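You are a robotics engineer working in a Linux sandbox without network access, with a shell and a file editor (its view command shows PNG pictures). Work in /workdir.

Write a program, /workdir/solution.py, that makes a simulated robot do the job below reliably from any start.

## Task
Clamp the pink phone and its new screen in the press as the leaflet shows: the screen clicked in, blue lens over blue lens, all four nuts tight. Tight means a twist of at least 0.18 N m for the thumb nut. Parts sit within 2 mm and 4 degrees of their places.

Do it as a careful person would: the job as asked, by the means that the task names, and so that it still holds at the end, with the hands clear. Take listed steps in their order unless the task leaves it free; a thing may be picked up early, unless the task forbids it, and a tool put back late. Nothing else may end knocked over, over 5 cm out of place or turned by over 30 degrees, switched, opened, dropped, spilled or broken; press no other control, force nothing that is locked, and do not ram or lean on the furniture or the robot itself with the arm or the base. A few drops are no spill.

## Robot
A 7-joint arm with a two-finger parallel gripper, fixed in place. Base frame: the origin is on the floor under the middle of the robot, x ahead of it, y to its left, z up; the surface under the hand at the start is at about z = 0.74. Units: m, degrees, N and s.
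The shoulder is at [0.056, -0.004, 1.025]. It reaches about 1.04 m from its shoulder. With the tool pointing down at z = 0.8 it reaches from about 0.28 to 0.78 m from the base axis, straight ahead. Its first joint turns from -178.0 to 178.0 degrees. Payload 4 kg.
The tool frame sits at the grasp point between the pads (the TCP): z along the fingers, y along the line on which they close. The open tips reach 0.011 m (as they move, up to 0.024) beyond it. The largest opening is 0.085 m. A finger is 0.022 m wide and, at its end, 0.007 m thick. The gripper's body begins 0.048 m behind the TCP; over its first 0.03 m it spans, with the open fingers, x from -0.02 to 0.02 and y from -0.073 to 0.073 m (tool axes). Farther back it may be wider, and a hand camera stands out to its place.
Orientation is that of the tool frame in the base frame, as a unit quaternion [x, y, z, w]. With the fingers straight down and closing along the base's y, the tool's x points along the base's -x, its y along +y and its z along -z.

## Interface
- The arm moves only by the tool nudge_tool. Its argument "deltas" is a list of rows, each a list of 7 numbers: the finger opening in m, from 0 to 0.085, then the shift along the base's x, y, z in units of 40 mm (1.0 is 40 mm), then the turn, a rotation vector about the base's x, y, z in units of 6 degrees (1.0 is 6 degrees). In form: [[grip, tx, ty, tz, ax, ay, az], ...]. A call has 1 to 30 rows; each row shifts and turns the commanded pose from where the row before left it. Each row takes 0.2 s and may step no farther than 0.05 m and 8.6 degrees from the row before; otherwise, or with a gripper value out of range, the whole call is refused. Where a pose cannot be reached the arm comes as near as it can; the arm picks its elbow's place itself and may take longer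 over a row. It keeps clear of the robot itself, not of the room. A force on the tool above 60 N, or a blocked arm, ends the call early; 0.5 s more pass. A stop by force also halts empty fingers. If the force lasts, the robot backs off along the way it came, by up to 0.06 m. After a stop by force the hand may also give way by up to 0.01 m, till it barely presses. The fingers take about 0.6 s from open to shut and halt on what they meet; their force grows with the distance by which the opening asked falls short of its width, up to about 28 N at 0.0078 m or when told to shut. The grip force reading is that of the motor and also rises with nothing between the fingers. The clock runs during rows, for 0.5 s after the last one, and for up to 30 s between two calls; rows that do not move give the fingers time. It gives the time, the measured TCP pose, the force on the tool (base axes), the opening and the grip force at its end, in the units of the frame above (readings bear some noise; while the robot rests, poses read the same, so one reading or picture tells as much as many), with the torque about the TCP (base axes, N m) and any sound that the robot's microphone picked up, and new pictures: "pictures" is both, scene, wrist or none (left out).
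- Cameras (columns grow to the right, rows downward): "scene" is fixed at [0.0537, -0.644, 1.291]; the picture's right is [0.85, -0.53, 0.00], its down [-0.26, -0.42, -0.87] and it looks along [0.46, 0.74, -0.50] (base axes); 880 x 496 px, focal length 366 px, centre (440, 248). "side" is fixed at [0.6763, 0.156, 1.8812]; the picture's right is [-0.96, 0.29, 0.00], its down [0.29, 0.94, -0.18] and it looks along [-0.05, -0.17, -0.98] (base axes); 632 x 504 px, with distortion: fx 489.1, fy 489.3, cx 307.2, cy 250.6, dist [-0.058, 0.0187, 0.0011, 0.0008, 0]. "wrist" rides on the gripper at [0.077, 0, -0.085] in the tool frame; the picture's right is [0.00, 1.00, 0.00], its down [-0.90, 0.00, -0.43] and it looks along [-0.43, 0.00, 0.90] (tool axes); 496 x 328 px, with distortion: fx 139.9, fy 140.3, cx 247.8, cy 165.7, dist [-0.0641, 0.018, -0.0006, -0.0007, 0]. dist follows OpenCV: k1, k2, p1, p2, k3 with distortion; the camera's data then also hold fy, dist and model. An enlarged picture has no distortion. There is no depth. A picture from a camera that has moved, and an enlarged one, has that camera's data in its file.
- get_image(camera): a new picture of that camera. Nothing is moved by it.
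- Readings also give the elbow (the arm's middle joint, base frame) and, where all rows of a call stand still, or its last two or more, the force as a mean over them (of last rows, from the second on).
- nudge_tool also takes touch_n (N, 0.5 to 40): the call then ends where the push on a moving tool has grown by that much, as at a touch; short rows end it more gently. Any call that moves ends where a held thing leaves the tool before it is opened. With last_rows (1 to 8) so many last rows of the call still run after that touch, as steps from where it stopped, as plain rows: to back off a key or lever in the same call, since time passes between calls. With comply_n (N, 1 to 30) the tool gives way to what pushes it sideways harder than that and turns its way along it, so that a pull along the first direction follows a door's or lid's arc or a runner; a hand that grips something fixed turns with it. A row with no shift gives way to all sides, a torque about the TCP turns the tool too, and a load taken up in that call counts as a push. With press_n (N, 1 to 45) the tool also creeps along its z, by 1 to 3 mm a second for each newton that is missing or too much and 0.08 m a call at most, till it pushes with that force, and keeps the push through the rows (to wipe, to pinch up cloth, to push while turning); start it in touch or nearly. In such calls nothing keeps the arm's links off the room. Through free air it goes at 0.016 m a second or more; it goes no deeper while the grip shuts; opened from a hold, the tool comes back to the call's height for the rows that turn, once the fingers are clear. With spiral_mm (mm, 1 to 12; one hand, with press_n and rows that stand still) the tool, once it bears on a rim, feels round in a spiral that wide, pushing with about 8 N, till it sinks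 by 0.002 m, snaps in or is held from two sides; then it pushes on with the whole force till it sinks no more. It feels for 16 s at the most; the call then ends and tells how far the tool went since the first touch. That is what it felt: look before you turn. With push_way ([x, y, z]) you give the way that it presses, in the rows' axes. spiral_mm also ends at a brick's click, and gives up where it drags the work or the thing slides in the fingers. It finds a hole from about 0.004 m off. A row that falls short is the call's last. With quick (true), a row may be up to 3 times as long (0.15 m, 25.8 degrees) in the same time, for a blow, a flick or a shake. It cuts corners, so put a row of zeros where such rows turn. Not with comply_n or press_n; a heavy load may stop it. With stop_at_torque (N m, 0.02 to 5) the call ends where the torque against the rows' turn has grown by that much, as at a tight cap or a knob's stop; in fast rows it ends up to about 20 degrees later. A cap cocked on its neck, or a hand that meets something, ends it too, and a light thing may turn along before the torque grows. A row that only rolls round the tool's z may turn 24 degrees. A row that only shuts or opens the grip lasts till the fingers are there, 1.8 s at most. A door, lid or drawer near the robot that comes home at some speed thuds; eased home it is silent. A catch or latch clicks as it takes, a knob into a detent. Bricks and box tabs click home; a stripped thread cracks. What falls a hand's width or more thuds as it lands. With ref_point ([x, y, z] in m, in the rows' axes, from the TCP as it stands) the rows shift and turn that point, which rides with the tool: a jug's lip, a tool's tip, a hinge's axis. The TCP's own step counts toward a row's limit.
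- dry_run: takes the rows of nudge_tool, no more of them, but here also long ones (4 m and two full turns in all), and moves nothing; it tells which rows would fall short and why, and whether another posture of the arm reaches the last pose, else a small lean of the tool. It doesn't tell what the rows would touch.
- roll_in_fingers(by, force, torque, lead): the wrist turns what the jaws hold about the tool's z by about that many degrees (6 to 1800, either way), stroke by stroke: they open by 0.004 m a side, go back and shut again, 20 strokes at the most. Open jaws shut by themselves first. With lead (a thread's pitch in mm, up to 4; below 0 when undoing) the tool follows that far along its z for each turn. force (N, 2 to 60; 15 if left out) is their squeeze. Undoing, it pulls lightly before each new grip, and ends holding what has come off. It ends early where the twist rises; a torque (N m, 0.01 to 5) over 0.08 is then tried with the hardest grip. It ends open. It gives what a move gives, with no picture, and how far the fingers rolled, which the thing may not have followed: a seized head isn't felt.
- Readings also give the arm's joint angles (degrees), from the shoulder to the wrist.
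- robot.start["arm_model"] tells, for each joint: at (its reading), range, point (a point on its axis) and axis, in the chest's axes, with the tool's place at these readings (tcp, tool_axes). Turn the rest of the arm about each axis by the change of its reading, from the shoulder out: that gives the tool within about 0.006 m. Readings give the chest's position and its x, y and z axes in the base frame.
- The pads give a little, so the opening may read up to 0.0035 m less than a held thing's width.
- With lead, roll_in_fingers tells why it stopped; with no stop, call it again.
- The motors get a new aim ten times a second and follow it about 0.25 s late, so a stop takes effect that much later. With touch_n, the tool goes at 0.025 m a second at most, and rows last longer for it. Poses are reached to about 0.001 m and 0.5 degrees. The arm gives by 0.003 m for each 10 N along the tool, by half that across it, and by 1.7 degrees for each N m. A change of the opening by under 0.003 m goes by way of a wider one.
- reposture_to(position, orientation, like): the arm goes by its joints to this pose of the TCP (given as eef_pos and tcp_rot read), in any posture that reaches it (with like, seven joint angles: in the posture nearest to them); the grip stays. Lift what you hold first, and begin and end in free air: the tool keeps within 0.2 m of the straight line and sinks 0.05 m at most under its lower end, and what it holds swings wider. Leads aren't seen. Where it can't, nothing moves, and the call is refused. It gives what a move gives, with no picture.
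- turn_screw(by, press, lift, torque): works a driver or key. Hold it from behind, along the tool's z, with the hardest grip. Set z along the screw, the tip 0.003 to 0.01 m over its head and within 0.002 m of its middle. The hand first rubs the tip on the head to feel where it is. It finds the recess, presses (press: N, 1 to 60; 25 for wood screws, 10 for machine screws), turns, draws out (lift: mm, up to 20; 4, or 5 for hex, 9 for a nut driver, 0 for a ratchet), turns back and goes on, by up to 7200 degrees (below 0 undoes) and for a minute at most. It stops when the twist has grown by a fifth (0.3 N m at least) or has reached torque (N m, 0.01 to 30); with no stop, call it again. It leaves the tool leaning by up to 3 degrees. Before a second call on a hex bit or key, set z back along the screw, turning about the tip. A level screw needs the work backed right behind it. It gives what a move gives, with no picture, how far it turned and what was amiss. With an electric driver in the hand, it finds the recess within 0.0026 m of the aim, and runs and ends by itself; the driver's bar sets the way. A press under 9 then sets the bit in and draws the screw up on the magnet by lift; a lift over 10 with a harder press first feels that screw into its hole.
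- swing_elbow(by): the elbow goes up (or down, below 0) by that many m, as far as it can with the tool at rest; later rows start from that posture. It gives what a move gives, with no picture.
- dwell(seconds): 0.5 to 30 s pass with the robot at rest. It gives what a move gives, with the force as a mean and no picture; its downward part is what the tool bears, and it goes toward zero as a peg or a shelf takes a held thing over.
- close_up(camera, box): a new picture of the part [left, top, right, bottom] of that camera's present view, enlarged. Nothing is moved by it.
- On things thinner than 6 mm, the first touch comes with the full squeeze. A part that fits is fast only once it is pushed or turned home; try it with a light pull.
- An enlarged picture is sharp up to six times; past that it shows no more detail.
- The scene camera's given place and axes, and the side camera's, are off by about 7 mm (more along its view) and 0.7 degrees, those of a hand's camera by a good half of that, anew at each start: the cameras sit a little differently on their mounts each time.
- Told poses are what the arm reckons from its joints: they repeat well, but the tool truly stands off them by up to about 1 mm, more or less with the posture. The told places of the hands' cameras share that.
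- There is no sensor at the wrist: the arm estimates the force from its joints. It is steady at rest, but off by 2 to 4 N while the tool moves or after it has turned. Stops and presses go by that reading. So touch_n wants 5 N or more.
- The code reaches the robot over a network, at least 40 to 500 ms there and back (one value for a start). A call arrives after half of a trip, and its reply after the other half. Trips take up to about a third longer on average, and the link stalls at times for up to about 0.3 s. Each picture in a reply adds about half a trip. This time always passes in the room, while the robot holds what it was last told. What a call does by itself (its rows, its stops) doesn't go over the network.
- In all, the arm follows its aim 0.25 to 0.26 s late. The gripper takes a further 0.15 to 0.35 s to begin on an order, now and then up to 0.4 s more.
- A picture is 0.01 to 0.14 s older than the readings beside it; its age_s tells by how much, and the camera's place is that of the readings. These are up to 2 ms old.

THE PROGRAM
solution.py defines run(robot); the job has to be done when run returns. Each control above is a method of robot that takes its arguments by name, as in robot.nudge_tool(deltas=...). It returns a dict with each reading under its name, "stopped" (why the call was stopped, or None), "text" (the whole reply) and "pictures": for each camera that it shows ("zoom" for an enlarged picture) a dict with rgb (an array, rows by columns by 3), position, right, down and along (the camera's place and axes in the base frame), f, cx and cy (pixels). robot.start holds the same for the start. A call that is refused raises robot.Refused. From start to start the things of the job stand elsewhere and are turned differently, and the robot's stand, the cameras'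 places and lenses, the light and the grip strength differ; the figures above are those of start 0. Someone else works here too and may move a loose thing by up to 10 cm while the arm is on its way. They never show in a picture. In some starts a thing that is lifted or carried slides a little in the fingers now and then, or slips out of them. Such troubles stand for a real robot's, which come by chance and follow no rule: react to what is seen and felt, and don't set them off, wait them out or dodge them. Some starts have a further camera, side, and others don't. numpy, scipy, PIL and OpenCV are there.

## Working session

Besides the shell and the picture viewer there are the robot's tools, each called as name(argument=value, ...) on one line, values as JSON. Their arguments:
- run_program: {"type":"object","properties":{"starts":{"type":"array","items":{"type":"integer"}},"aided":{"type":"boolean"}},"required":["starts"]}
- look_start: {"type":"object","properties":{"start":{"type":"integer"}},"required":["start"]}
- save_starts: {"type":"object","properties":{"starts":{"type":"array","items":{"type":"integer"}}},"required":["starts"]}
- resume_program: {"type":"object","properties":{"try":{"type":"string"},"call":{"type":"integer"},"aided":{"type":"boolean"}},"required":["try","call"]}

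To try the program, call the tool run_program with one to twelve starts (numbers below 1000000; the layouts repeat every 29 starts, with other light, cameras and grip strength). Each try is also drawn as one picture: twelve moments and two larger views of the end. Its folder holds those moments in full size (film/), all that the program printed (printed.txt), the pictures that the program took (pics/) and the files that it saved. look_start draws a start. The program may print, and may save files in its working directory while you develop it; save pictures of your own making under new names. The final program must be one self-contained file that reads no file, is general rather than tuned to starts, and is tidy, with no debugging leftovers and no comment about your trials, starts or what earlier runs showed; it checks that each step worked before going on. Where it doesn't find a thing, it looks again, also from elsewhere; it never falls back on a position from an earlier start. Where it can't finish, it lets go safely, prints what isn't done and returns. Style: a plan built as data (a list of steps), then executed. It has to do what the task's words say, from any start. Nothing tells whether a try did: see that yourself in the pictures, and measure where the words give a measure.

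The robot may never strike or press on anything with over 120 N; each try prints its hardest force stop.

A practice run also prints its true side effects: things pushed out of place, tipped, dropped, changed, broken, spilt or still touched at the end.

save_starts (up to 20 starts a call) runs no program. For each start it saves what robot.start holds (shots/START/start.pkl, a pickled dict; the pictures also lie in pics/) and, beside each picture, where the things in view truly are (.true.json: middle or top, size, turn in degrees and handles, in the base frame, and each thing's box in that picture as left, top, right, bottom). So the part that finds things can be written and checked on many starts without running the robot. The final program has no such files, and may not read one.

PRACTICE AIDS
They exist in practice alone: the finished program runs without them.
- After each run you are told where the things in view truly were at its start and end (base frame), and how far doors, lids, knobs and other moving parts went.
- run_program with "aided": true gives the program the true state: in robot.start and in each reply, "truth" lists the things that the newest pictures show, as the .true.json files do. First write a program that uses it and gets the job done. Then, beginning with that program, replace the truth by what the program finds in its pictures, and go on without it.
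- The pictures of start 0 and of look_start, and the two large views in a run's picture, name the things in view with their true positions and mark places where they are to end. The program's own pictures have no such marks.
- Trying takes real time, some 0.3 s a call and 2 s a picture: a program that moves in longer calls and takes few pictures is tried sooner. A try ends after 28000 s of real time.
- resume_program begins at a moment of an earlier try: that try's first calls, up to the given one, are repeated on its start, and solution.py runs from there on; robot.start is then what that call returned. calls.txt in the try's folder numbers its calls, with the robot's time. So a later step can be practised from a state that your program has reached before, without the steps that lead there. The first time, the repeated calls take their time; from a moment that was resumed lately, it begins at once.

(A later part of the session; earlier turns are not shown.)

```bash
cd /workdir/dev; cat t_study.py; cat src/50_fit.py
```

```text
import sys,time,glob
from show import *
from multiprocessing import Pool
cv2.setNumThreads(1)
def one(f):
    m=load(f); b=m['B']
    K=KINDS[m.get('was',m['kind'])]
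    part=min((p for p in b.loose+b.seated if p.kind.upright is K.upright),key=lambda p:apart(p.pose,m['guess']))
    part.kind,part.pose=K,m['guess']
    t=time.process_time(); s=b.study(m['views'],part)
    class PX: truth=m['truth']
    return f"{f.split('runs/')[1]} {len(m['views'])}v was {key(K)} -> {brief(s)} Q={s.quality:.2f} {true_of(PX,s)} cpu {time.process_time()-t:.0f}"
if __name__=='__main__':
    jobs=[f for r in sys.argv[1:] for f in sorted(glob.glob(f'/workdir/runs/{r}.pkl'))]
    with Pool(2) as P:
        for r in P.imap(one,jobs): print(r,flush=True)

# ---------------------------------------------------------------- finding and measuring things

AREA = (0.1, 1.05, -0.7, 0.85)      # x and y limits of what is searched


@dataclass(eq=False)
class Sighting:
    kind: Kind
    pose: np.ndarray
    fit: float = 0.0        # the share of its edges that the picture has, along or across it, whichever is less
    looks: float = 0.0      # how well its colours agree
    outline: float = 0.0    # the share of all its edges that the picture has

    @property
    def quality(self):
        """The plain shapes of parts on their sides are matched more easily, and count for less."""
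        return self.fit * self.looks * (0.85 if self.kind in FALLEN and not self.kind.marks else 1.0)

    @property
    def lowest(self):
        return carry(self.pose, self.kind.points)[:, 2].min()

    def stray(self, target):
        """How far, seen from above, any point of it lies from where it would be at the target."""
        angle = wrap(yaw_of(self.pose) - yaw_of(target), 360.0 if self.kind.lens else self.kind.period)
        sweep = 0.0 if self.kind is NUT else self.kind.radius * abs(np.radians(angle))
        return apart(self.pose, target) + sweep


def nudged(frame, change):
    """The frame after a shift and a turn along its own axes."""
    return frame @ pose(change[:3], turn(change[3:]))


class Edges:
    """Where a picture has edges across the edges that a thing would show at a given pose."""
    STEP = 0.5

    def __init__(self, view, kind, frame, spans, screen=None):
        eye = carry(inverse(frame), view.eye)
        facing, upper = (((eye - kind.points) * normals).sum(1) > 0 for normals in (kind.walls, kind.lids))
        world = carry(frame, kind.points)
        pixels = view.project(world)
        along = view.project(carry(frame, kind.points + 1e-4 * kind.ways)) - pixels
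        along /= np.linalg.norm(along, axis=1, keepdims=True) + 1e-12
        outward = np.c_[-along[:, 1], along[:, 0]] * np.where(upper, 1, -1)[:, None]
        drop = np.where(kind.role == "foot", 1.0, -1.0)[:, None] * UP * kind.thickness
        wall = np.abs(((view.project(carry(frame, kind.points + drop)) - pixels) * outward).sum(1))
        keep = np.where(kind.role == "foot", facing, (kind.role != "top") | ~facing | (wall > 3))
        keep &= np.where(kind.role == "round", facing != upper, (kind.role != "mark") | upper)
        keep &= ~view.behind_hand(world) & (pixels > 3).all(1) & (pixels < np.array(view.rgb.shape[1::-1]) - 4).all(1)
        if screen:
            keep &= ~screen(view, world)
        self.view, self.points, self.ways = view, kind.points[keep], kind.ways[keep]
        self.telling = np.where(kind.role == "top", ~facing | (kind.thickness == 0), kind.role != "foot")[keep]
        self.weight = np.where(self.telling, 1.0, np.where((kind.role == "foot") & (wall < 6), 2.0, 0.3)[keep])
        self.tinted = self.telling & (kind.role[keep] != "mark")
        self.pixels, self.outward, along = pixels[keep], outward[keep], along[keep]
        sizes = np.array([1e-4] * 3 + [0.05] * 3)
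        self.slopes = np.stack([((view.project(carry(nudged(frame, change), self.points)) - self.pixels)
                                 * self.outward).sum(1) for change in np.diag(sizes)], 1) / sizes
        if keep.any():
            self.reach = min(np.abs(self.slopes * spans).sum(1).max() + 4, 90)
            self.scan(kind, along)

    def scan(self, kind, along):
        self.offsets = np.arange(-np.ceil(self.reach) - 3, np.ceil(self.reach) + 3.1, self.STEP)
        line = self.pixels[:, None] + self.offsets[:, None] * self.outward[:, None]
        colours = np.mean([self.view.sample(line + side * along[:, None]) for side in (-1.2, 0, 1.2)], 0)
        change = gaussian_filter1d(colours, 1.3, axis=1, order=1) / self.STEP
        light = gaussian_filter1d(colours.mean(2), 4, axis=1)
        self.contrast = np.nan_to_num(np.linalg.norm(change, axis=2))
        relative = np.nan_to_num(self.contrast / (light + 40))
        peaks = (self.contrast == maximum_filter1d(self.contrast, 5, axis=1)) & (relative > 0.012)
        self.strength = peaks * relative / (relative + 0.04)
        tint = np.nan_to_num(kind.colour(*hues(colours)))
        inner, outer = np.roll(tint, 3, 1), np.roll(tint, -3, 1)
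        middle = len(self.offsets) // 2
        self.within, self.without = tint[:, middle - 6:middle + 1].max(1), tint[:, middle + 3:middle + 10].min(1)
        self.merit = self.strength * (0.4 + 0.3 * inner + 0.3 * np.clip(inner - outer, 0, 1))

    def votes(self, changes, slack):
        """For each change of the pose, the merit of the edges that come within the slack (pixels)."""
        near = self.merit.copy()
        for shift in 2 ** np.arange(int(np.log2(slack / self.STEP)) + 1):
            padded = np.pad(near, ((0, 0), (shift, shift)))
            near = np.maximum(near, np.maximum(padded[:, 2 * shift:], padded[:, :-2 * shift])
                              - 0.6 * shift * self.STEP / slack)
        index = np.rint((changes @ self.slopes.T - self.offsets[0]) / self.STEP).astype(int)
        return near[np.arange(len(near)), np.clip(index, 0, near.shape[1] - 1)].sum(1)

    def nearest(self, slack):
        """Offset (pixels) and strength of the best edge near each point."""
        close = np.clip(1 - (self.offsets / slack) ** 2, 0, 1)
        rows, best = np.arange(len(self.merit)), np.clip((self.merit * close).argmax(1), 1, len(close) - 2)
        before, peak, after = (self.contrast[rows, best + side] for side in (-1, 0, 1))
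        fine = np.clip(0.5 * (before - after) / np.minimum(before - 2 * peak + after, -1e-6), -1, 1)
        return self.offsets[best] + fine * self.STEP, self.strength[rows, best] * (close[best] > 0)


def edges_in(views, kind, frame, spans=np.zeros(6), screen=None):
    found = [Edges(view, kind, frame, spans, screen) for view in views]
    return [edges for edges in found if len(edges.points)]


def best_change(found, spans):
    """The change of pose within the spans that gathers most edges, by narrowing down random trials."""
    random = np.random.default_rng(0)
    pixels = max(edges.reach for edges in found)
    kept, count = np.zeros((1, 6)), 2000 if spans[3:5].max() < 2 else 6000
    for width in (1.0, 0.3, 0.15, 0.08, 0.04, 0.02):
        trials = kept[random.integers(len(kept), size=count)] + random.uniform(-1, 1, (count, 6)) * spans * width
        trials = np.vstack([kept, np.clip(trials, -spans, spans)])
        votes = sum(edges.votes(trials, max(1.5, pixels * min(width, 0.5) / 3)) for edges in found)
        kept = trials[np.argsort(-votes)[:max(20, int(300 * width))]]
    return kept[0]


def measure(views, kind, guess, spans, leeway, screen=None):
    """Fit a thing to its edges.

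    The spans tell how far to search, and the leeway how far the result may stray from the guess on
    the evidence of a few edges; both are shifts along and turns about the thing's own axes.
    `screen(view, points)` tells which points other things hide.
    """
    frame, spans, leeway = guess, np.array(spans, float), np.array(leeway, float)
    for share in (1.0, 0.25):
        found = edges_in(views, kind, frame, spans * share, screen)
        if not found:
            return Sighting(kind, guess)
        frame = nudged(frame, best_change(found, spans * share))
    for slack in (3.5, 2.5, 2.0):
        found = edges_in(views, kind, frame, screen=screen)
        if not found:
            return Sighting(kind, guess)
        offsets, strength = (np.concatenate(values) for values in zip(*(edges.nearest(slack) for edges in found)))
        slopes = np.vstack([edges.slopes for edges in found])
        weight = strength * np.concatenate([edges.weight for edges in found])
        strayed = inverse(guess) @ frame
        strayed, change = np.r_[strayed[:3, 3], turn_of(strayed)], np.zeros(6)
        for scale in (slack / 2, slack / 4, slack / 6):
            robust = weight / (1 + ((slopes @ change - offsets) / scale) ** 2)
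            change = np.linalg.solve(slopes.T * robust @ slopes + np.diag(leeway ** -2),
                                     slopes.T * robust @ offsets - strayed / leeway ** 2)
        frame = nudged(frame, change)
    met = ramp(strength, 0.15, 0.45) * ramp(-np.abs(slopes @ change - offsets), -1.6, -0.8)
    telling = np.concatenate([edges.telling for edges in found])
    ways = np.abs(np.vstack([edges.ways for edges in found]))
    sides = [ways[:, 0] * telling, np.hypot(ways[:, 1], ways[:, 2]) * telling]
    fit = min((met * side).sum() / max(side.sum(), 10) for side in sides)
    frame = lens_ahead(views, kind, frame, screen)
    outline = (met * telling).sum() / max(telling.sum(), 10)
    return Sighting(kind, frame, fit, looks_of(views, kind, frame, found, screen), outline)


def colours_at(views, points, screen):
    """The colours of the points in each view, NaN where they are not seen."""
    colours = np.array([view.sample(view.project(points)[None])[0] for view in views])
    for row, view in zip(colours, views):
        row[view.behind_hand(points) | (screen(view, points) if screen else False)] = np.nan
    return colours


def mean_seen(values):
    values = values[np.isfinite(values)]
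    return float(values.mean()) if values.size else 0.0


def lens_ahead(views, kind, frame, screen):
    """The frame, turned end for end if the lens and the speaker show at the other end, which should be blank."""
    if not kind.lens:
        return frame
    row = np.mgrid[0.0605:1:1, -0.02:0.02:27j, 0:1].reshape(3, -1).T
    ends = [frame, frame @ level(yaw=180)]
    logs = [np.log(colours_at(views, carry(end, row), screen) + 20) for end in ends]
    busy = [mean_seen(np.abs(values[:, 3:] - values[:, :-3])) for values in logs]
    return ends[int(busy[0] > 0 and busy[1] > busy[0] + 0.04)]


def looks_of(views, kind, frame, found, screen):
    """How well the colours on a thing's face and on both sides of its edges agree with its kind."""
    colours = colours_at(views, carry(frame, kind.patch_points), screen)
    looks = ramp(mean_seen(kind.patch[1](*hues(colours))), 0.3, 0.8)
    looks *= ramp(mean_seen(np.concatenate([edges.within[edges.tinted] for edges in found])), 0.15, 0.6)
    if kind.colour not in (grey, white):
        looks *= ramp(-mean_seen(np.concatenate([edges.without[edges.tinted] for edges in found])), -0.9, -0.5)
    return float(looks)


def plainness(views, kind, frame, screen):
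    """From 0 for a face with a pattern on it to 1 for a blank one."""
    points = kind.patch_points[kind.patch_points[:, :2].max(1) < 0.02]
    here, beside = (np.log(colours_at(views, carry(frame, points + (step, step, 0)), screen).mean(2) + 10)
                    for step in (0.0, 0.005))
    return ramp(-mean_seen(ramp(np.abs(here - beside), 0.15, 0.3)), -0.15, -0.05)


def top_view(view, height, area, cell):
    """The picture redrawn on a level plane: rows run along x and columns along y; NaN where unseen."""
    grid = np.mgrid[area[0]:area[1]:cell, area[2]:area[3]:cell].transpose(1, 2, 0)
    points = np.dstack([grid, np.full(grid.shape[:2], height)])
    colours = view.sample(view.project(points))
    seen = np.isfinite(colours[..., 0])
    colours[seen] = np.where(view.behind_hand(points[seen])[:, None], np.nan, colours[seen])
    return colours, points


def likely_poses(view, kind, height, count, screen, area):
    """Poses at that height where the outline and the colour of a kind match the picture best, with their scores."""
    cell, span = max(0.0022, kind.radius / 20), 1.45 * (view.eye[2] - height)
    x, y = view.eye[:2]
    area = max(area[0], x - span), min(area[1], x + span), max(area[2], y - span), min(area[3], y + span)
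    if min(area[1] - area[0], area[3] - area[2]) < 0.03:
        return []
    colours, points = top_view(view, height, area, cell)
    seen = np.isfinite(colours[..., 0])
    colours = np.nan_to_num(colours)
    tint = (kind.patch[1](*hues(colours)) * seen).astype(np.float32)
    if screen:
        tint[tint > 0] *= ~screen(view, points[tint > 0])
    size = int(kind.radius / cell) + 2
    if tint.sum() < 10:
        return []
    if kind.lens:
        tint -= 0.1 * seen
    smooth = cv2.GaussianBlur(colours, (0, 0), 0.6)
    down, right = np.gradient(smooth, axis=(0, 1))
    energy = (down ** 2 + right ** 2).sum(2) + (0.05 * (smooth.mean(2) + 40)) ** 2
    grain = np.dstack([(down ** 2 - right ** 2).sum(2), 2 * (down * right).sum(2)]) / energy[..., None]
    grain *= cv2.erode(seen.astype(np.uint8), np.ones((5, 5)))[..., None]
    left, top, width, rows = cv2.boundingRect((tint > 0.3).astype(np.uint8))
    window = np.s_[max(top - size, 0):top + rows + size, max(left - size, 0):left + width + size]
    layers = np.dstack([cv2.GaussianBlur(grain, (0, 0), 0.8), tint])[window].astype(np.float32)
    layers, points = np.pad(layers, ((size, size), (size, size), (0, 0))), points[window]
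    yaws = np.arange(0, 360 if kind.lens else kind.period, max(4.0, np.degrees(2.2 * cell / kind.radius)))
    scores = np.array([cv2.matchTemplate(layers, template(kind, yaw, cell, size), cv2.TM_CCORR) for yaw in yaws])
    best, matches = scores.max(0), []
    while len(matches) < count and best.max() > 0.4:
        row, column = np.unravel_index(best.argmax(), best.shape)
        matches.append((best.max(), level(*points[row, column], yaws[scores[:, row, column].argmax()])))
        cv2.circle(best, (int(column), int(row)), int(0.02 / cell), 0.0, -1)
    return matches


def template(kind, yaw, cell, size):
    rotation = turn(UP * yaw)[:2, :2]
    result = np.zeros((2 * size + 1, 2 * size + 1, 3), np.float32)
    points, ways = (values[:, :2] @ rotation.T for values in kind.rim)
    rows, columns = np.rint(points / cell + size).astype(int).T
    np.add.at(result, (rows, columns, 0), (ways[:, 1] ** 2 - ways[:, 0] ** 2) / len(ways))
    np.add.at(result, (rows, columns, 1), -2 * ways[:, 0] * ways[:, 1] / len(ways))
    mask = np.zeros(result.shape[:2], np.uint8)
    corners = (kind.patch[0] @ rotation.T / cell + size)[:, ::-1]
    cv2.fillPoly(mask, [np.rint(corners * 16).astype(np.int32)], 1, shift=4)
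    result[..., 2] = 0.5 * mask / mask.sum()
    return result


def find(views, kind, heights, count, doubt, lean, screen=None, area=AREA):
    """Sightings of a kind with its top within `doubt` of one of the heights and leaning by `lean` at most."""
    matches = [(*match, view.eye) for view in views
               for match in likely_poses(view, kind, np.mean(heights), count + 2, screen, area)]
    guesses = []
    for _, guess, eye in sorted(matches, key=lambda match: -match[0]):
        if all(Sighting(kind, guess).stray(other) > 0.012 for other, _ in guesses):
            guesses.append((guess, guess[:3, 3] - eye))
    spans = (0.007 + doubt, 0.007 + doubt, doubt, lean, lean, min(15.0, np.degrees(0.007 / kind.radius)))
    leeway = (0.02, 0.02, doubt / 2, 0.05 + lean, 0.05 + lean, 20.0)
    return [measure(views, kind, shifted(guess, ray * (height - guess[2, 3]) / ray[2]), spans, leeway, screen)
            for guess, ray in guesses[:2 * count + 3] for height in heights]


def calibrate(camera, views, press):
    """Find how the camera sits on its mount, and the press, from pictures of the press."""
    def apply(values):
        camera.error = nudged(np.eye(4), values[:6])
        return press @ level(*values[6:])

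    def misses(values):
        frame = apply(values)
        rows = [((edges.view.project(carry(frame, edges.points)) - edges.pixels) * edges.outward).sum(1) - offsets
                for edges, offsets, _ in matches]
        weights = [weight for _, _, weight in matches]
        return np.r_[np.concatenate(rows) * np.concatenate(weights), values / leeway]

    leeway = np.array([0.01] * 3 + [1.0] * 3 + [0.02, 0.02, 1e-5, 5.0])
    matches = []
    for view in views:
        seen = measure([view], PRESS, press, (0.015, 0.015, 0.012, 1.0, 1.0, 3.0), (0.02, 0.02, 0.02, 2.0, 2.0, 5.0))
        if seen.fit > 0.6:
            edges = Edges(view, PRESS, seen.pose, np.zeros(6))
            offsets, strength = edges.nearest(2.0)
            matches.append((edges, offsets, strength * edges.telling))
    if len(matches) < len(views) - 1:
        raise Trouble("the press is not clearly seen")
    result = least_squares(misses, np.zeros(10), x_scale=[1e-3] * 3 + [0.1] * 3 + [1e-3] * 3 + [0.1],
                           loss="soft_l1", f_scale=0.5)
    if np.median(np.abs(result.fun)) > 0.8:
        raise Trouble("the pictures of the press do not agree")
    return apply(result.x)
```

```bash
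cd /workdir/dev; cat src/65_grip.py src/70_work.py
```

```text
# ---------------------------------------------------------------- ways to hold a part

@dataclass
class Grip:
    """A pinch across a part. The hand may lean about the line on which the fingers close, come in
    twisted, so that the part turns as they close, and take the part off its middle."""
    kind: Kind
    heading: float
    width: float
    lean: float = 0.0
    twist: float = 0.0
    along: float = 0.0

    @property
    def opening(self):
        return min(WIDEST, self.width + 0.014 + 0.05 * np.tan(np.radians(abs(self.twist))))

    @property
    def hold(self):
        """The tool in the part's frame once the fingers are shut."""
        rotation = turn(UP * self.heading) @ FINGERS_DOWN[:3, :3] @ turn((0, self.lean, 0))
        corner = 0.014 * np.sin(np.radians(self.lean)) * (self.kind is NUT_ON_HEAD)     # keeps the low corner on it
        tip = turn(UP * self.heading) @ (self.along + corner, 0.0, self.kind.hang - self.kind.thickness)
        return pose(tip - rotation[:, 2] * tip_reach(self.width), rotation)

    def tool(self, frame, table):
        """Where the tool takes a part that lies at this pose, its finger tips clear of the table if they can be."""
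        tool = frame @ level(yaw=self.twist) @ self.hold
        lowest = carry(tool, [(side * 0.011, 0, tip_reach(self.width)) for side in (-1, 1)])[:, 2].min()
        return shifted(tool, UP * max(0.0, table + min(0.004, frame[2, 3] - table - 0.0045) - lowest))


def upright_grips(kind):
    return [Grip(kind, heading, width) for heading, width in kind.grips]


def all_grips(kind):
    """The plainest first."""
    grips = [Grip(kind, heading, width, lean, twist, along) for heading, width in kind.grips
             for lean in range(-54, 55, 3)
             for along in ((0.0, -0.012, 0.012, -0.024, 0.024) if kind.period == 180 and width < 0.07 else (0.0,))
             for twist in ((0, -10, 10, -20, 20) if width < 0.025 else (0,))]
    return sorted(grips, key=lambda grip: abs(grip.lean - kind.lean) + 0.8 * abs(grip.twist) + 1500 * abs(grip.along))


# ---------------------------------------------------------------- looking, moving and handling

def expect(stopped):
    if stopped:
        raise Trouble(f"the arm stopped short ({stopped})")


class Handler:
    """Finds parts, picks them up and sets them down."""

    def __init__(self, robot):
        self.arm = Arm(robot)
        self.camera = Camera(robot, self.arm)
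        self.bench = Bench()
        self.held = self.in_hand = self.width = None
        self.blocked = []       # poses of the tool that did not work out
        self.viewpoints = cycle(((0, 0.40, 0.55), (10, 0.35, 0.47), (-4, 0.38, 0.53), (5, 0.43, 0.46)))

    def travel(self, target):
        """Up, over the things and down to the target."""
        arm, bench = self.arm, self.bench
        boxes = hand_boxes(max(arm.grip, arm.opening))
        if self.held:
            points = carry(self.in_hand, self.held.kind.points)
            boxes = np.vstack([[(points.min(0), points.max(0))], boxes])
        for rise, pull in sorted(product((0.08, 0.115, 0.16, 0.22, 0.3), (0.0, 0.05, 0.1, 0.16)), key=sum):
            ups = [shifted(end, UP * max(0.0, bench.table + rise - end[2, 3])) for end in (arm.aim, target)]
            pulled = [shifted(up, -pull * turn(UP * arm.bearing(up[:3, 3]))[:, 0]) for up in ups]
            path = arm.sweep_path([ups[0], *pulled, ups[1]] if pull else ups, 0.03 if self.held else 0.04)
            if bench.clearance(path, boxes, self.held) > 0.012:
                break
        else:
            raise Trouble("there is no free way for the hand")
        expect(arm.line(ups[0]) or arm.follow(path) or arm.line(target) or arm.rest(1))
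        arm.trim()

    def room(self, tool, opening, but=None):
        """The hand's clearance as it comes down to this pose; negative if it cannot get there."""
        if not self.arm.can_reach(tool) or any(np.abs(tool - other).max() < 0.006 for other in self.blocked):
            return -1.0
        return self.bench.clearance([shifted(tool, UP * rise) for rise in (0.0, 0.02, 0.04, 0.07)],
                                    hand_boxes(opening), but)

    def feel_top(self, frame, within=0.005):
        """How far above this pose the shut finger tips, which hover over it, meet a surface."""
        arm = self.arm
        tool = level(*frame[:2, 3], frame[2, 3] + tip_reach(0.0), yaw_of(arm.aim)) @ FINGERS_DOWN
        arm.set_grip(0.0)
        expect(arm.line(shifted(tool, UP * (within + 0.004)), 0.005, touch_n=10))
        touched = arm.lower(tool[2, 3] - within - 0.004)
        height = arm.pose[2, 3] - tool[2, 3]
        arm.lift(0.03)
        if not touched:
            raise Trouble("there is nothing to be felt where it should be")
        return height

    # -- looking

    def lookout(self, bearing, distance, height):
        """The pose of the tool from which the camera looks down on the table from there."""
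        facing = turn(UP * bearing)
        position = np.r_[self.arm.shoulder[:2], TABLE_HEIGHT + height] + distance * facing[:, 0]
        return self.camera.tool_for(position, facing @ turn((0, -10, 0)) @ turn(UP * 90) @ FINGERS_DOWN[:3, :3])

    def lookouts(self):
        """Poses that overlook the whole table, other ones at each call."""
        swing, height, distance = next(self.viewpoints)
        return [self.lookout(bearing, distance, height) for bearing in range(swing - 42, swing + 60, 20)]

    def survey(self, tools):
        views = []
        for tool in tools:
            self.arm.sweep(tool)
            self.arm.rest(1)
            views.append(self.camera.look_wide())
        return views

    def look_near(self, frame):
        """Pictures of the table about a place, from three sides."""
        spot = np.r_[frame[:2, 3], self.bench.table]
        distance = np.clip(np.linalg.norm((spot - self.arm.shoulder)[:2]), 0.42, 0.68)
        for aside, nearer in ((-0.01, 0.0), (0.05, 0.1), (0.11, 0.0)):
            tool = self.lookout(self.arm.bearing(spot) + np.degrees(aside / distance), distance - nearer, 0.3)
            if self.room(tool, WIDEST) > 0.015:
                self.travel(tool)
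                yield self.camera.look_at(spot[None], 0.15)

    def look_round(self):
        """Look closely where a part was lost and over the whole table; again from elsewhere if one is missing."""
        bench, self.arm.grip = self.bench, WIDEST
        for _ in range(2):
            close = list(self.look_near(bench.last.pose)) if bench.last else []
            tools = self.lookouts()
            self.travel(tools[0])
            wide = self.survey(tools)
            bench.map_table(wide)
            bench.take_stock(wide + close)
            if not bench.missing():
                break

    def inspect(self, part, shift, lift, lean):
        """Measure a part that lies within these bounds of where it is thought to be."""
        view = self.camera.look_at(carry(part.pose, part.kind.points), 0.006 + shift)
        return self.bench.remeasure([view], part, shift, lift, lean)

    def locate(self, part):
        """Measure the loose part under the hand; if it lies higher, lower or askew, from several sides."""
        arm, bench = self.arm, self.bench
        around, above = carry(part.pose, part.kind.points), shifted(arm.aim, UP * 0.04)
        views = [self.camera.look_at(around, 0.02)]
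        seen = bench.remeasure(views, part, 0.015, 0.002, 0.3)
        if seen.quality < (0.95 if part.kind is NUT else 0.75) or not bench.as_laid_out(seen):
            expect(arm.line(above))
            for aside in ((-0.02, 0.06, 0), (-0.07, 0, 0), (-0.02, -0.06, 0)):
                tool = shifted(above, turn(UP * arm.bearing(above[:3, 3])) @ aside)
                if self.room(tool, arm.grip) > 0.006:
                    expect(arm.line(tool) or arm.rest(1))
                    views.append(self.camera.look_at(around, 0.025))
            expect(arm.line(above))
            seen = bench.study(views, part)
        if seen.quality < 0.45:
            bench.doubt(part)
            raise Trouble(f"the {part.kind.name} is not where it was seen")
        part.kind, part.pose = seen.kind, seen.pose

    def look_in_hand(self):
        """Measure the held part, which may have slid, and the press in one picture; returns the press."""
        arm, bench, part = self.arm, self.bench, self.held
        part.pose = arm.pose @ self.in_hand
        view = self.camera.look_at(np.vstack([carry(part.pose, part.kind.points),
                                              carry(bench.press, PRESS.points)]), 0.005)
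        across = np.abs(self.in_hand[1, :2]) if part.kind is not NUT else np.zeros(2)
        slight = np.r_[0.004 - 0.003 * across, 0.002, 0.5 + 2 * across, 1.0]
        large = np.r_[0.012 - 0.011 * across, 0.007, 0.5 + 12 * across, 1.0]
        firm, slid = (measure([view], part.kind, part.pose, spans, leeway, bench.cover(part)) for spans, leeway in
                      ((slight, np.r_[0.002 - 0.001 * across, 0.0007, 0.25 + 0.5 * across, 0.5]), (large, large / 2)))
        seen = slid if slid.outline > firm.outline + 0.1 else firm
        if seen.outline * seen.looks < 0.35 or seen.pose[:3, 0] @ part.pose[:3, 0] < 0:
            raise Trouble(f"the {part.kind.name} does not lie in the fingers as expected")
        part.pose, self.in_hand = seen.pose, inverse(view.tool) @ seen.pose
        tips = carry(inverse(self.in_hand), UP * tip_reach(self.width))
        if tilt_of(self.in_hand) > 6 or np.linalg.norm(tips[:2]) > 0.014 or tips[2] < -part.kind.thickness - 0.004:
            raise Trouble(f"the {part.kind.name} has slid too far in the fingers")
        press = measure([view], PRESS, bench.press, (0.002, 0.002, 0.001, 0, 0, 0.5),
                        (0.001, 0.001, 0.0003, 0.05, 0.05, 0.3), bench.cover())
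        return press.pose if press.fit > 0.4 else bench.press

    # -- picking up

    def pick(self, part, grip):
        """Take the part up; False if a close look shows that the grip has to be chosen anew."""
        arm, bench, kind = self.arm, self.bench, part.kind
        arm.grip = grip.opening
        planned = grip.tool(part.pose, bench.table)
        self.travel(shifted(planned, UP * (kind.thickness + 0.025)))
        self.locate(part)
        tool = grip.tool(part.pose, bench.table)
        shift, rotation = gap(planned, tool)
        if part.kind is not kind or np.linalg.norm(shift) > 0.008 or (np.abs(rotation) > (4, 4, 25)).any():
            return False
        self.blocked.append(planned)
        expect(arm.line(shifted(tool, UP * (kind.thickness + 0.02))))
        if arm.lower(tool[2, 3], 0.004, 10) or arm.settle(tool, 0.0, 0.0008):
            raise Trouble(f"the fingers met something on their way to the {kind.name}")
        tool = arm.pose
        arm.set_grip(grip.width - 0.009)
        tool[2, 3] = arm.pose[2, 3]     # the tips may bear on the table as they close
        self.held, self.width, self.in_hand = part, grip.width, inverse(tool) @ part.pose @ level(yaw=grip.twist)
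        if not self.holds():
            bench.doubt(part)
        self.check_hold()
        bench.last, part.fit = part, 0.0        # from here on its place is unknown, should it fall
        self.blocked.pop()
        expect(arm.lift(0.03))
        self.check_hold()
        return True

    def holds(self):
        return self.held is not None and -0.005 < self.arm.opening - self.width < 0.002

    def check_hold(self):
        if not self.holds():
            raise Trouble(f"the {self.held.kind.name} is not in the fingers")

    def upright_way(self, part, frame, goals):
        """The best upright grip on a part at this pose, with the goal that it can be brought to."""
        arm, ways = self.arm, []
        for grip in upright_grips(part.kind) if part.kind in KIT else ():
            tool = grip.tool(frame, self.bench.table)
            room = self.room(tool, grip.opening, part)
            for goal in goals:
                if room > 0.003 and arm.can_reach(goal @ grip.hold):
                    roll = abs(arm.split(tool)[1]) + abs(arm.split(goal @ grip.hold)[1])
                    ways.append((roll / 100 - min(room, 0.01) * 300 + grip.width * 20, len(ways), grip, goal))
        return min(ways)[2:] if ways else None

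    def any_grip(self, part, least):
        """The plainest grip that leaves the hand so much clearance."""
        return next((grip for grip in all_grips(part.kind)
                     if self.room(grip.tool(part.pose, self.bench.table), grip.opening, part) > least), None)

    def push_line(self, part, frame, side, height, ahead):
        """The ends of a free line on which the shut finger tips, at that height, meet one end of a part
        at this pose and push it that far ahead; None if there is no such line."""
        middle, end = level(*frame[:2, 3], height, yaw_of(frame) + 90 - 90 * side), part.kind.outline[:, 0].max()
        for lean, aside, yaw in product((0, 15, 30, 45), (0.0, -0.004, 0.004), (0, 180, 90, -90)):
            hand = level(0.007 if yaw % 180 else 0.011, 0, tip_reach(0.0), yaw) @ FINGERS_DOWN
            line = [middle @ pose((x, aside, 0), turn((0, -lean, 0))) @ hand
                    for x in np.linspace(end + 0.008 + lean / 5000, end - ahead, 8)]
            if all(self.room(tool, 0.0, part) > 0.001 for tool in line):
                return line[0], line[-1]
        return None

    def shove(self, start, end):
        """Push with shut fingers from one pose towards another; returns how far they went."""
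        arm = self.arm
        arm.set_grip(0.0)
        self.travel(shifted(start, UP * 0.025))
        arm.lower(start[2, 3], 0.002)
        if arm.pose[2, 3] - start[2, 3] < 0.002:
            arm.line(end, 0.002, touch_n=12)
        went = apart(arm.pose, start)
        arm.line(between(arm.pose, start, 0.004 / max(went, 0.004)))
        arm.lift(0.03)
        return went

    def push_clear(self, part):
        """Push a hemmed-in part along its length to where the fingers fit round it; False if that cannot be done."""
        bench, kind, ways = self.bench, part.kind, []
        core = kind.boxes + ((0.004, 0.004, 0.003), (-0.004, -0.004, 0.01))
        for side, distance in product((1, -1), np.arange(0.03, 0.17, 0.02)):
            slide = -side * distance * turn(UP * yaw_of(part.pose))[:, 0]
            path = [shifted(part.pose, share * slide) for share in np.linspace(0, 1, 12)]
            if bench.on_table(path[-1]) and bench.clearance(path, core, part) > 0.0005 and any(
                    self.room(grip.tool(path[-1], bench.table), grip.opening, part) > 0.008
                    for grip in upright_grips(kind)):
                foot = carry(part.pose, (side * kind.outline[:, 0].max(), 0, -kind.thickness))[2]
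                line = self.push_line(part, part.pose, side, foot + min(0.003, kind.thickness / 3), distance)
                if line:
                    ways.append((distance * (1.2 - bench.bare_share(kind, path[-1])), len(ways), slide, line))
        if not ways or part.lowest > bench.table + SPACER + 0.002:
            return False
        *_, slide, (start, end) = min(ways)
        went = self.shove(start, end)
        self.blocked.append(start)
        part.pose = shifted(part.pose, slide * max(0.0, went - 0.008) / np.linalg.norm(slide))
        return True

    def fetch(self, kind, goals):
        """Take a part of this kind with the hand upright, by way of a handier spot if need be."""
        bench = self.bench
        for _ in range(10):
            part = min((part for part in bench.loose if part.kind.upright is kind), default=None,
                       key=lambda part: (not bench.on_press(part), not self.upright_way(part, part.pose, goals),
                                         np.linalg.norm(part.pose[:3, 3] - self.arm.shoulder)))
            if not part:
                raise Trouble(f"no {kind.name} is to be seen")
            grip, goal = self.upright_way(part, part.pose, goals) or (self.any_grip(part, 0.003), None)
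            if not grip and self.push_clear(part):
                continue
            grip = grip or self.any_grip(part, 0.0005)
            if not grip:
                self.blocked = []
                bench.doubt(part)
                raise Trouble(f"the {kind.name} cannot be reached")
            if not self.pick(part, grip):
                continue
            if goal is not None:
                return goal
            if part.kind is kind:
                self.put_aside(lambda spot: self.upright_way(part, spot, goals))
            else:
                self.put_aside()
                self.look_round()
        raise Trouble(f"the {kind.name} cannot be taken upright")

    # -- setting down

    def let_go(self):
        arm = self.arm
        if self.held:
            self.held.pose, self.held = arm.pose @ self.in_hand, None
        arm.set_grip(arm.opening + 0.011)
        arm.line(arm.aim @ level(z=-0.035), 0.01)
        arm.aim = arm.pose

    def put_aside(self, suits=lambda spot: True):
        arm, part = self.arm, self.held
        for spot in self.bench.free_spots(part, arm.shoulder):
            tool = spot @ inverse(self.in_hand)
            if self.room(tool, self.width + 0.01, part) > 0.003 and suits(spot):
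                break
        else:
            raise Trouble(f"there is no room to put the {part.kind.name} down")
        self.blocked.append(tool)
        self.travel(shifted(tool, UP * 0.025))
        self.check_hold()
        if not arm.lower(tool[2, 3] - 0.032, 0.002) or arm.pose[2, 3] - tool[2, 3] > 0.013:
            raise Trouble(f"the spot for the {part.kind.name} is not as it was seen")
        self.check_hold()
        self.blocked.pop()
        self.let_go()
        part.pose, part.fit = spot, float(part.kind in KIT)

    def free_hand(self):
        """Set down whatever is in the fingers, aside or else where it is, and rise."""
        arm = self.arm
        arm.rest(1)
        for _ in range(3):
            if self.holds():
                try:
                    self.put_aside()
                except Trouble:
                    arm.lift(0.02)
        if arm.opening > arm.grip + 0.003:
            arm.lower(self.bench.table, 0.003)
        self.let_go()
```

```bash
cd /workdir/dev; cat src/75_build.py src/80_plan.py
```

```text
# ---------------------------------------------------------------- the steps of the job

NUT_SET = 0.0592        # the top of a nut above the press where its thread begins
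NUT_FLATS = 0.0249      # the fingers shut to less than this on a nut's flats


def screwed(frame, by):
    """The frame after it has been turned that far down an upright thread."""
    return pose(frame[:3, 3] - UP * THREAD_PITCH * by / 360, turn(-UP * by) @ frame[:3, :3])


class Worker(Handler):
    """Each step raises Trouble unless it is seen or felt to have worked, and may then be begun again."""

    def get_ready(self):
        """Find the press, calibrate the camera on it, feel its height, and find the leaflet and the parts."""
        arm, bench, camera = self.arm, self.bench, self.camera
        tools = self.lookouts()
        arm.grip = WIDEST
        arm.reposture(tools[0])
        views = self.survey(tools)
        top = TABLE_HEIGHT + PRESS.thickness
        seen = max((sighting for view in views for sighting in find([view], PRESS, [top], 1, 0.01, 0.5)),
                   key=lambda sighting: sighting.quality, default=None)
        if not seen or seen.quality < 0.4:
            raise Trouble("the press is not seen")
        press = level(*seen.pose[:2, 3], top, wrap(yaw_of(seen.pose) + 90, 180) - 90)
        close = []
        for x, y, height, heading in ((0.05, -0.06, 0.16, 180), (0.03, 0.02, 0.11, 180), (0.06, -0.06, 0.11, 90),
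                                      (-0.06, -0.06, 0.13, 90), (-0.05, -0.06, 0.16, 0), (-0.03, 0.02, 0.11, 0)):
            arm.sweep(press @ level(x, y, height, heading) @ FINGERS_DOWN)
            arm.rest(1)
            close.append(camera.look_at(carry(press, PRESS.points), 0.025))
        press = calibrate(camera, close, press)
        arm.line(press @ level(z=0.1) @ FINGERS_DOWN)
        press = shifted(press, UP * self.feel_top(press, 0.01))
        arm.lift(0.05)
        bench.press = calibrate(camera, close, press)
        bench.map_table(views)
        bench.find_leaflet(views)
        bench.take_stock(views)
        if bench.missing():
            self.look_round()

    def recover(self):
        """After a mishap, empty the hand and see where everything is now."""
        arm = self.arm
        if self.bench.leaflet is not None:
            self.free_hand()
        if self.bench.leaflet is None or arm.reading["joint angles"][5] < 0:
            arm.lift(max(0.0, TABLE_HEIGHT + 0.25 - arm.aim[2, 3]), 0.02)
            arm.reposture(self.lookout(arm.bearing(arm.aim[:3, 3]), 0.45, 0.4))
        if self.bench.leaflet is not None:
            self.look_round()

    # -- building up the stack

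    def line_up(self, place, rise):
        """Hold the part that high above its place in the press; returns the tool's pose with the part home."""
        expect(self.arm.line(shifted(self.bench.press @ place @ inverse(self.in_hand), UP * rise), 0.01))
        self.check_hold()
        return self.look_in_hand() @ place @ inverse(self.in_hand)

    def insert(self, kind, place, rim, short=0.0):
        """Fetch a part, lower it past the rim to its place, or at most `short` of it, and let it go."""
        arm, press = self.arm, self.bench.press
        turns = [0.0] if kind.lens else np.arange(0.0, 360.0, kind.period)
        place = inverse(press) @ self.fetch(kind, [press @ place @ level(yaw=yaw) for yaw in turns])
        part, bottom = self.held, place[2, 3] - kind.thickness
        over, enough = rim - bottom + 0.02, short + min(0.003, (rim - bottom) / 2)
        self.travel(shifted(press @ place @ inverse(self.in_hand), UP * over))
        self.line_up(place, over)
        for attempt in range(6):
            home = self.line_up(place, rim - bottom + 0.005)
            arm.settle(shifted(home, UP * (rim - bottom + 0.0018)), 0.0 if kind is NUT else kind.radius)
            arm.lower(home[2, 3] - 0.004)
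            self.check_hold()
            if attempt and arm.pose[2, 3] - home[2, 3] > enough:
                arm.rest(2, press_n=12, spiral_mm=3)
                self.check_hold()
            if arm.pose[2, 3] - home[2, 3] <= enough:
                self.let_go()
                return part
            arm.lift(home[2, 3] + rim - bottom + 0.01 - arm.pose[2, 3], 0.003)
            arm.aim = arm.pose
        raise Trouble(f"the {kind.name} does not go into its place")

    def hover(self, part, target):
        """Hold the open hand over a part's place in the press."""
        grip, _ = self.upright_way(part, shifted(target, UP * 0.05), [target]) or (None, None)
        if grip is None:
            raise Trouble("the hand cannot get over the press")
        self.arm.grip = grip.opening
        self.travel(shifted(target @ grip.hold, UP * 0.04))

    def seen_near(self, part, target, within):
        """Measure a part under the hand; True if it lies that near the target."""
        seen = self.inspect(part, 0.004, 0.002, 1.0)
        if seen.outline * seen.looks < 0.3:
            return False
        part.pose = seen.pose
        return seen.stray(target) < within

    def lies_home(self, part, target, slack):
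        """Whether a part is seen in its place and felt to stand no higher than by the slack.
        The plate, which sinks between the end stops by very little, is pushed off one that it has caught on."""
        if not self.seen_near(part, target, 0.008):
            return False
        height = self.feel_top(target, 0.012)
        if height > slack and part.kind is PLATE:
            over_stops = self.bench.press[2, 3] + STOP.thickness + 0.002
            for line in filter(None, [self.push_line(part, target, side, over_stops, 0.001) for side in (1, -1)]):
                self.shove(*line)
            height = self.feel_top(target, 0.012)
        return height <= slack

    def seat(self, kind, place, rim):
        """Put a part in its place, unless it has fallen there."""
        bench = self.bench
        target, slack = bench.press @ place, min(0.002, (rim - place[2, 3] + kind.thickness) / 3)
        part = next((part for part in bench.loose if part.kind is kind and part.stray(target) < 0.008), None)
        if part:
            self.hover(part, target)
        if not (part and self.lies_home(part, target, slack)):
            part = self.insert(kind, place, rim)
            if not (self.lies_home(part, target, slack) if kind in (BED, PAD, PLATE)
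                    else self.seen_near(part, target, 0.004)):
                raise Trouble(f"the {kind.name} does not sit in its place")
        part.pose = target
        bench.note_seated(part)

    def coax(self, part, target):
        """Slide a part to its place under two finger tips and push it down; returns how high it then stands."""
        arm, spread = self.arm, 0.025
        top = level(*part.pose[:2, 3], part.pose[2, 3] + tip_reach(spread), yaw_of(arm.aim)) @ FINGERS_DOWN
        slide = level(*target[:2, 3], 0, yaw_of(target) - yaw_of(part.pose)) @ level(*-part.pose[:2, 3])
        arm.set_grip(spread)
        expect(arm.line(shifted(top, UP * 0.006), 0.005, touch_n=10))
        arm.lower(target[2, 3] + tip_reach(spread) - 0.005)
        arm.lift(-0.002)
        goal = (slide @ arm.pose)[:3, 3]
        arm.line(slide @ arm.aim, 0.0005)
        for _ in range(4):
            behind = (goal - arm.pose[:3, 3]) * (1, 1, 0)
            if np.linalg.norm(behind) > 0.0003:
                arm.line(shifted(arm.aim, behind), 0.0005)
        arm.lift(-0.008, 0.001)
        height = arm.pose[2, 3] - tip_reach(spread) - target[2, 3]
        arm.lift(0.012, 0.002)
        arm.grip = 0.07
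        arm.lift(0.033, 0.005)
        arm.aim = arm.pose
        return height

    def clicked(self):
        return self.arm.heard.rfind("snap") > self.arm.heard.rfind("pop")

    def fit_screen(self, height):
        """Lay the screen on the phone, lens over lens, and press it till it clicks."""
        arm, bench = self.arm, self.bench
        phone = bench.seated[-1]
        screen = next((part for part in bench.loose if part.kind is SCREEN and part.stray(phone.pose) < 0.02), None)
        if screen:
            self.hover(screen, phone.pose)
        else:
            self.hover(phone, phone.pose)
            seen = self.inspect(phone, 0.002, 0.0003, 0.1)
            if seen.stray(phone.pose) > 0.004:
                raise Trouble("the phone does not lie as it should")
            phone.pose, arm.heard = seen.pose, ""
        target = level(*phone.pose[:2, 3], bench.press[2, 3] + height, yaw_of(phone.pose))
        screen = screen or self.insert(SCREEN, inverse(bench.press) @ target, 0.024, 0.004)
        for _ in range(8):
            seen = self.inspect(screen, 0.004, 0.002, 1.0)
            if seen.quality < 0.3 or seen.stray(target) > 0.02:
                raise Trouble("the screen does not lie on the phone, lens over lens")
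            screen.pose = seen.pose
            if self.coax(screen, target) < 0.001 and self.clicked():
                bench.note_seated(screen)
                return
        raise Trouble("the screen does not click in")

    # -- clamping

    def reach_nut(self, nut):
        """Bring the open fingers round a nut on its stud, square to its flats and with room to roll."""
        arm = self.arm
        grip = min(upright_grips(NUT)[::2], key=lambda grip: abs(arm.split(nut.pose @ grip.hold)[1] - 50))
        tool, arm.grip = nut.pose @ grip.hold, grip.opening
        self.travel(shifted(tool, UP * 0.018))
        if arm.lower(tool[2, 3], 0.003, 10) or arm.settle(tool, 0.0, 0.0008):
            raise Trouble("the fingers met something on their way to the nut")

    def screw_on(self, place, stud):
        """Set a nut on a stud and spin it down till it is felt to stand just clear of the bar."""
        arm, bench = self.arm, self.bench
        target = bench.press @ place
        if not any(part.kind is NUT and part.stray(target) < 0.008 for part in bench.seated):
            self.seat(NUT, level(*place[:2, 3], NUT_SET), stud)
        nut = bench.seated[-1]
        for _ in range(12):
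            strokes = min(4, round((nut.pose[2, 3] - target[2, 3]) / THREAD_PITCH * 3))
            if strokes > 0:
                self.reach_nut(nut)
                opening = arm.grip
                arm.command("roll_in_fingers", by=120 * strokes, lead=THREAD_PITCH * 1000, torque=0.08)
                nut.pose = screwed(nut.pose, arm.reading["fingers rolled"])
                arm.set_grip(opening)
                continue
            arm.lift(0.025)
            height = self.feel_top(target, 0.008)
            if height < -0.002:
                break
            if height < 0.0006:
                return
            nut.pose[2, 3] = target[2, 3] + height
        bench.doubt(bench.seated.pop())
        raise Trouble("the nut does not run down its thread")

    def twist(self, nut):
        """Turn a nut on a little with the hardest grip. True if it holds so fast that its corners
        force the fingers off its flats, which takes about 0.4 N m."""
        arm = self.arm
        self.reach_nut(nut)
        opening = arm.grip
        arm.set_grip(0.0)
        narrowest, forced = arm.opening, False
        for _ in range(7):
            expect(arm.line(screwed(arm.aim, 10)))
            nut.pose, narrowest = screwed(nut.pose, 10), min(narrowest, arm.opening)
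            forced = narrowest < NUT_FLATS and arm.opening > narrowest + 0.0007
            if forced:
                break
        arm.set_grip(opening)
        return forced

    def tighten(self):
        """Go round the nuts crosswise, to keep the load even, till all four hold fast in the same round."""
        nuts = [part for part in self.bench.seated if part.kind is NUT]
        for _ in range(20):
            if all([self.twist(nut) for nut in nuts]):
                return
        raise Trouble("a nut does not come tight")

    def check_click(self, height):
        """If the screen was last heard to pop out, press on the stack till it snaps in again."""
        arm = self.arm
        if not self.clicked():
            tool = self.bench.press @ level(z=height + tip_reach(0.0), yaw=90) @ FINGERS_DOWN
            arm.set_grip(0.0)
            self.travel(shifted(tool, UP * 0.01))
            arm.lower(tool[2, 3] - 0.012, touch_n=30)
            arm.lift(0.04)
        if not self.clicked():
            raise Trouble("the screen has popped out")

    def withdraw(self):
        self.arm.grip = WIDEST
        self.travel(self.lookouts()[2])


# ---------------------------------------------------------------- the plan

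STUDS = CORNERS * (STUD_X, STUD_Y)      # in crosswise order

# A place is the pose of a part's top face in the press; after it comes the height of the rim to be passed.
PLAN = [
    ("survey the table", Worker.get_ready),
    ("set the first end stop", Worker.seat, STOP, level(PIN_X, 0, 0.024, 90), PIN_HEIGHT),
    ("set the second end stop", Worker.seat, STOP, level(-PIN_X, 0, 0.024, -90), PIN_HEIGHT),
    ("lay in the bed", Worker.seat, BED, level(z=0.006), STOP.thickness),
    ("lay in the phone", Worker.seat, PHONE, level(z=0.014), STOP.thickness),
    ("click in the screen", Worker.fit_screen, 0.015),
    ("lay on the pad", Worker.seat, PAD, level(z=0.022), STOP.thickness),
    ("lay on the plate", Worker.seat, PLATE, level(z=0.030), STOP.thickness),
    ("set the first bar", Worker.seat, BAR, level(STUD_X, 0, 0.040, 90), STUD_HEIGHT),
    ("set the second bar", Worker.seat, BAR, level(-STUD_X, 0, 0.040, 90), STUD_HEIGHT),
    *((f"screw on nut {number}", Worker.screw_on, level(*stud, 0.0545), STUD_HEIGHT)
      for number, stud in enumerate(STUDS, 1)),
    ("tighten the nuts", Worker.tighten),
    ("check the screen's click", Worker.check_click, 0.030),
    ("take the hand away", Worker.withdraw),
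]
ATTEMPTS = 8


def carry_out(robot, worker, title, action, *arguments):
    """Do one step, looking round and beginning again after a mishap; True if it got done."""
    for attempt in range(ATTEMPTS):
        try:
            if attempt:
                worker.recover()
            action(worker, *arguments)
            return True
        except (Trouble, robot.Refused) as trouble:
            print(f"{title}: {trouble}")
    return False


def run(robot):
    worker = Worker(robot)
    for number, step in enumerate(PLAN):
        if not carry_out(robot, worker, *step):
            carry_out(robot, worker, "let go", Worker.recover)
            print("Not done:", "; ".join(title for title, *_ in PLAN[number:]))
            return
    print("The phone and its screen are clamped in the press.")
```

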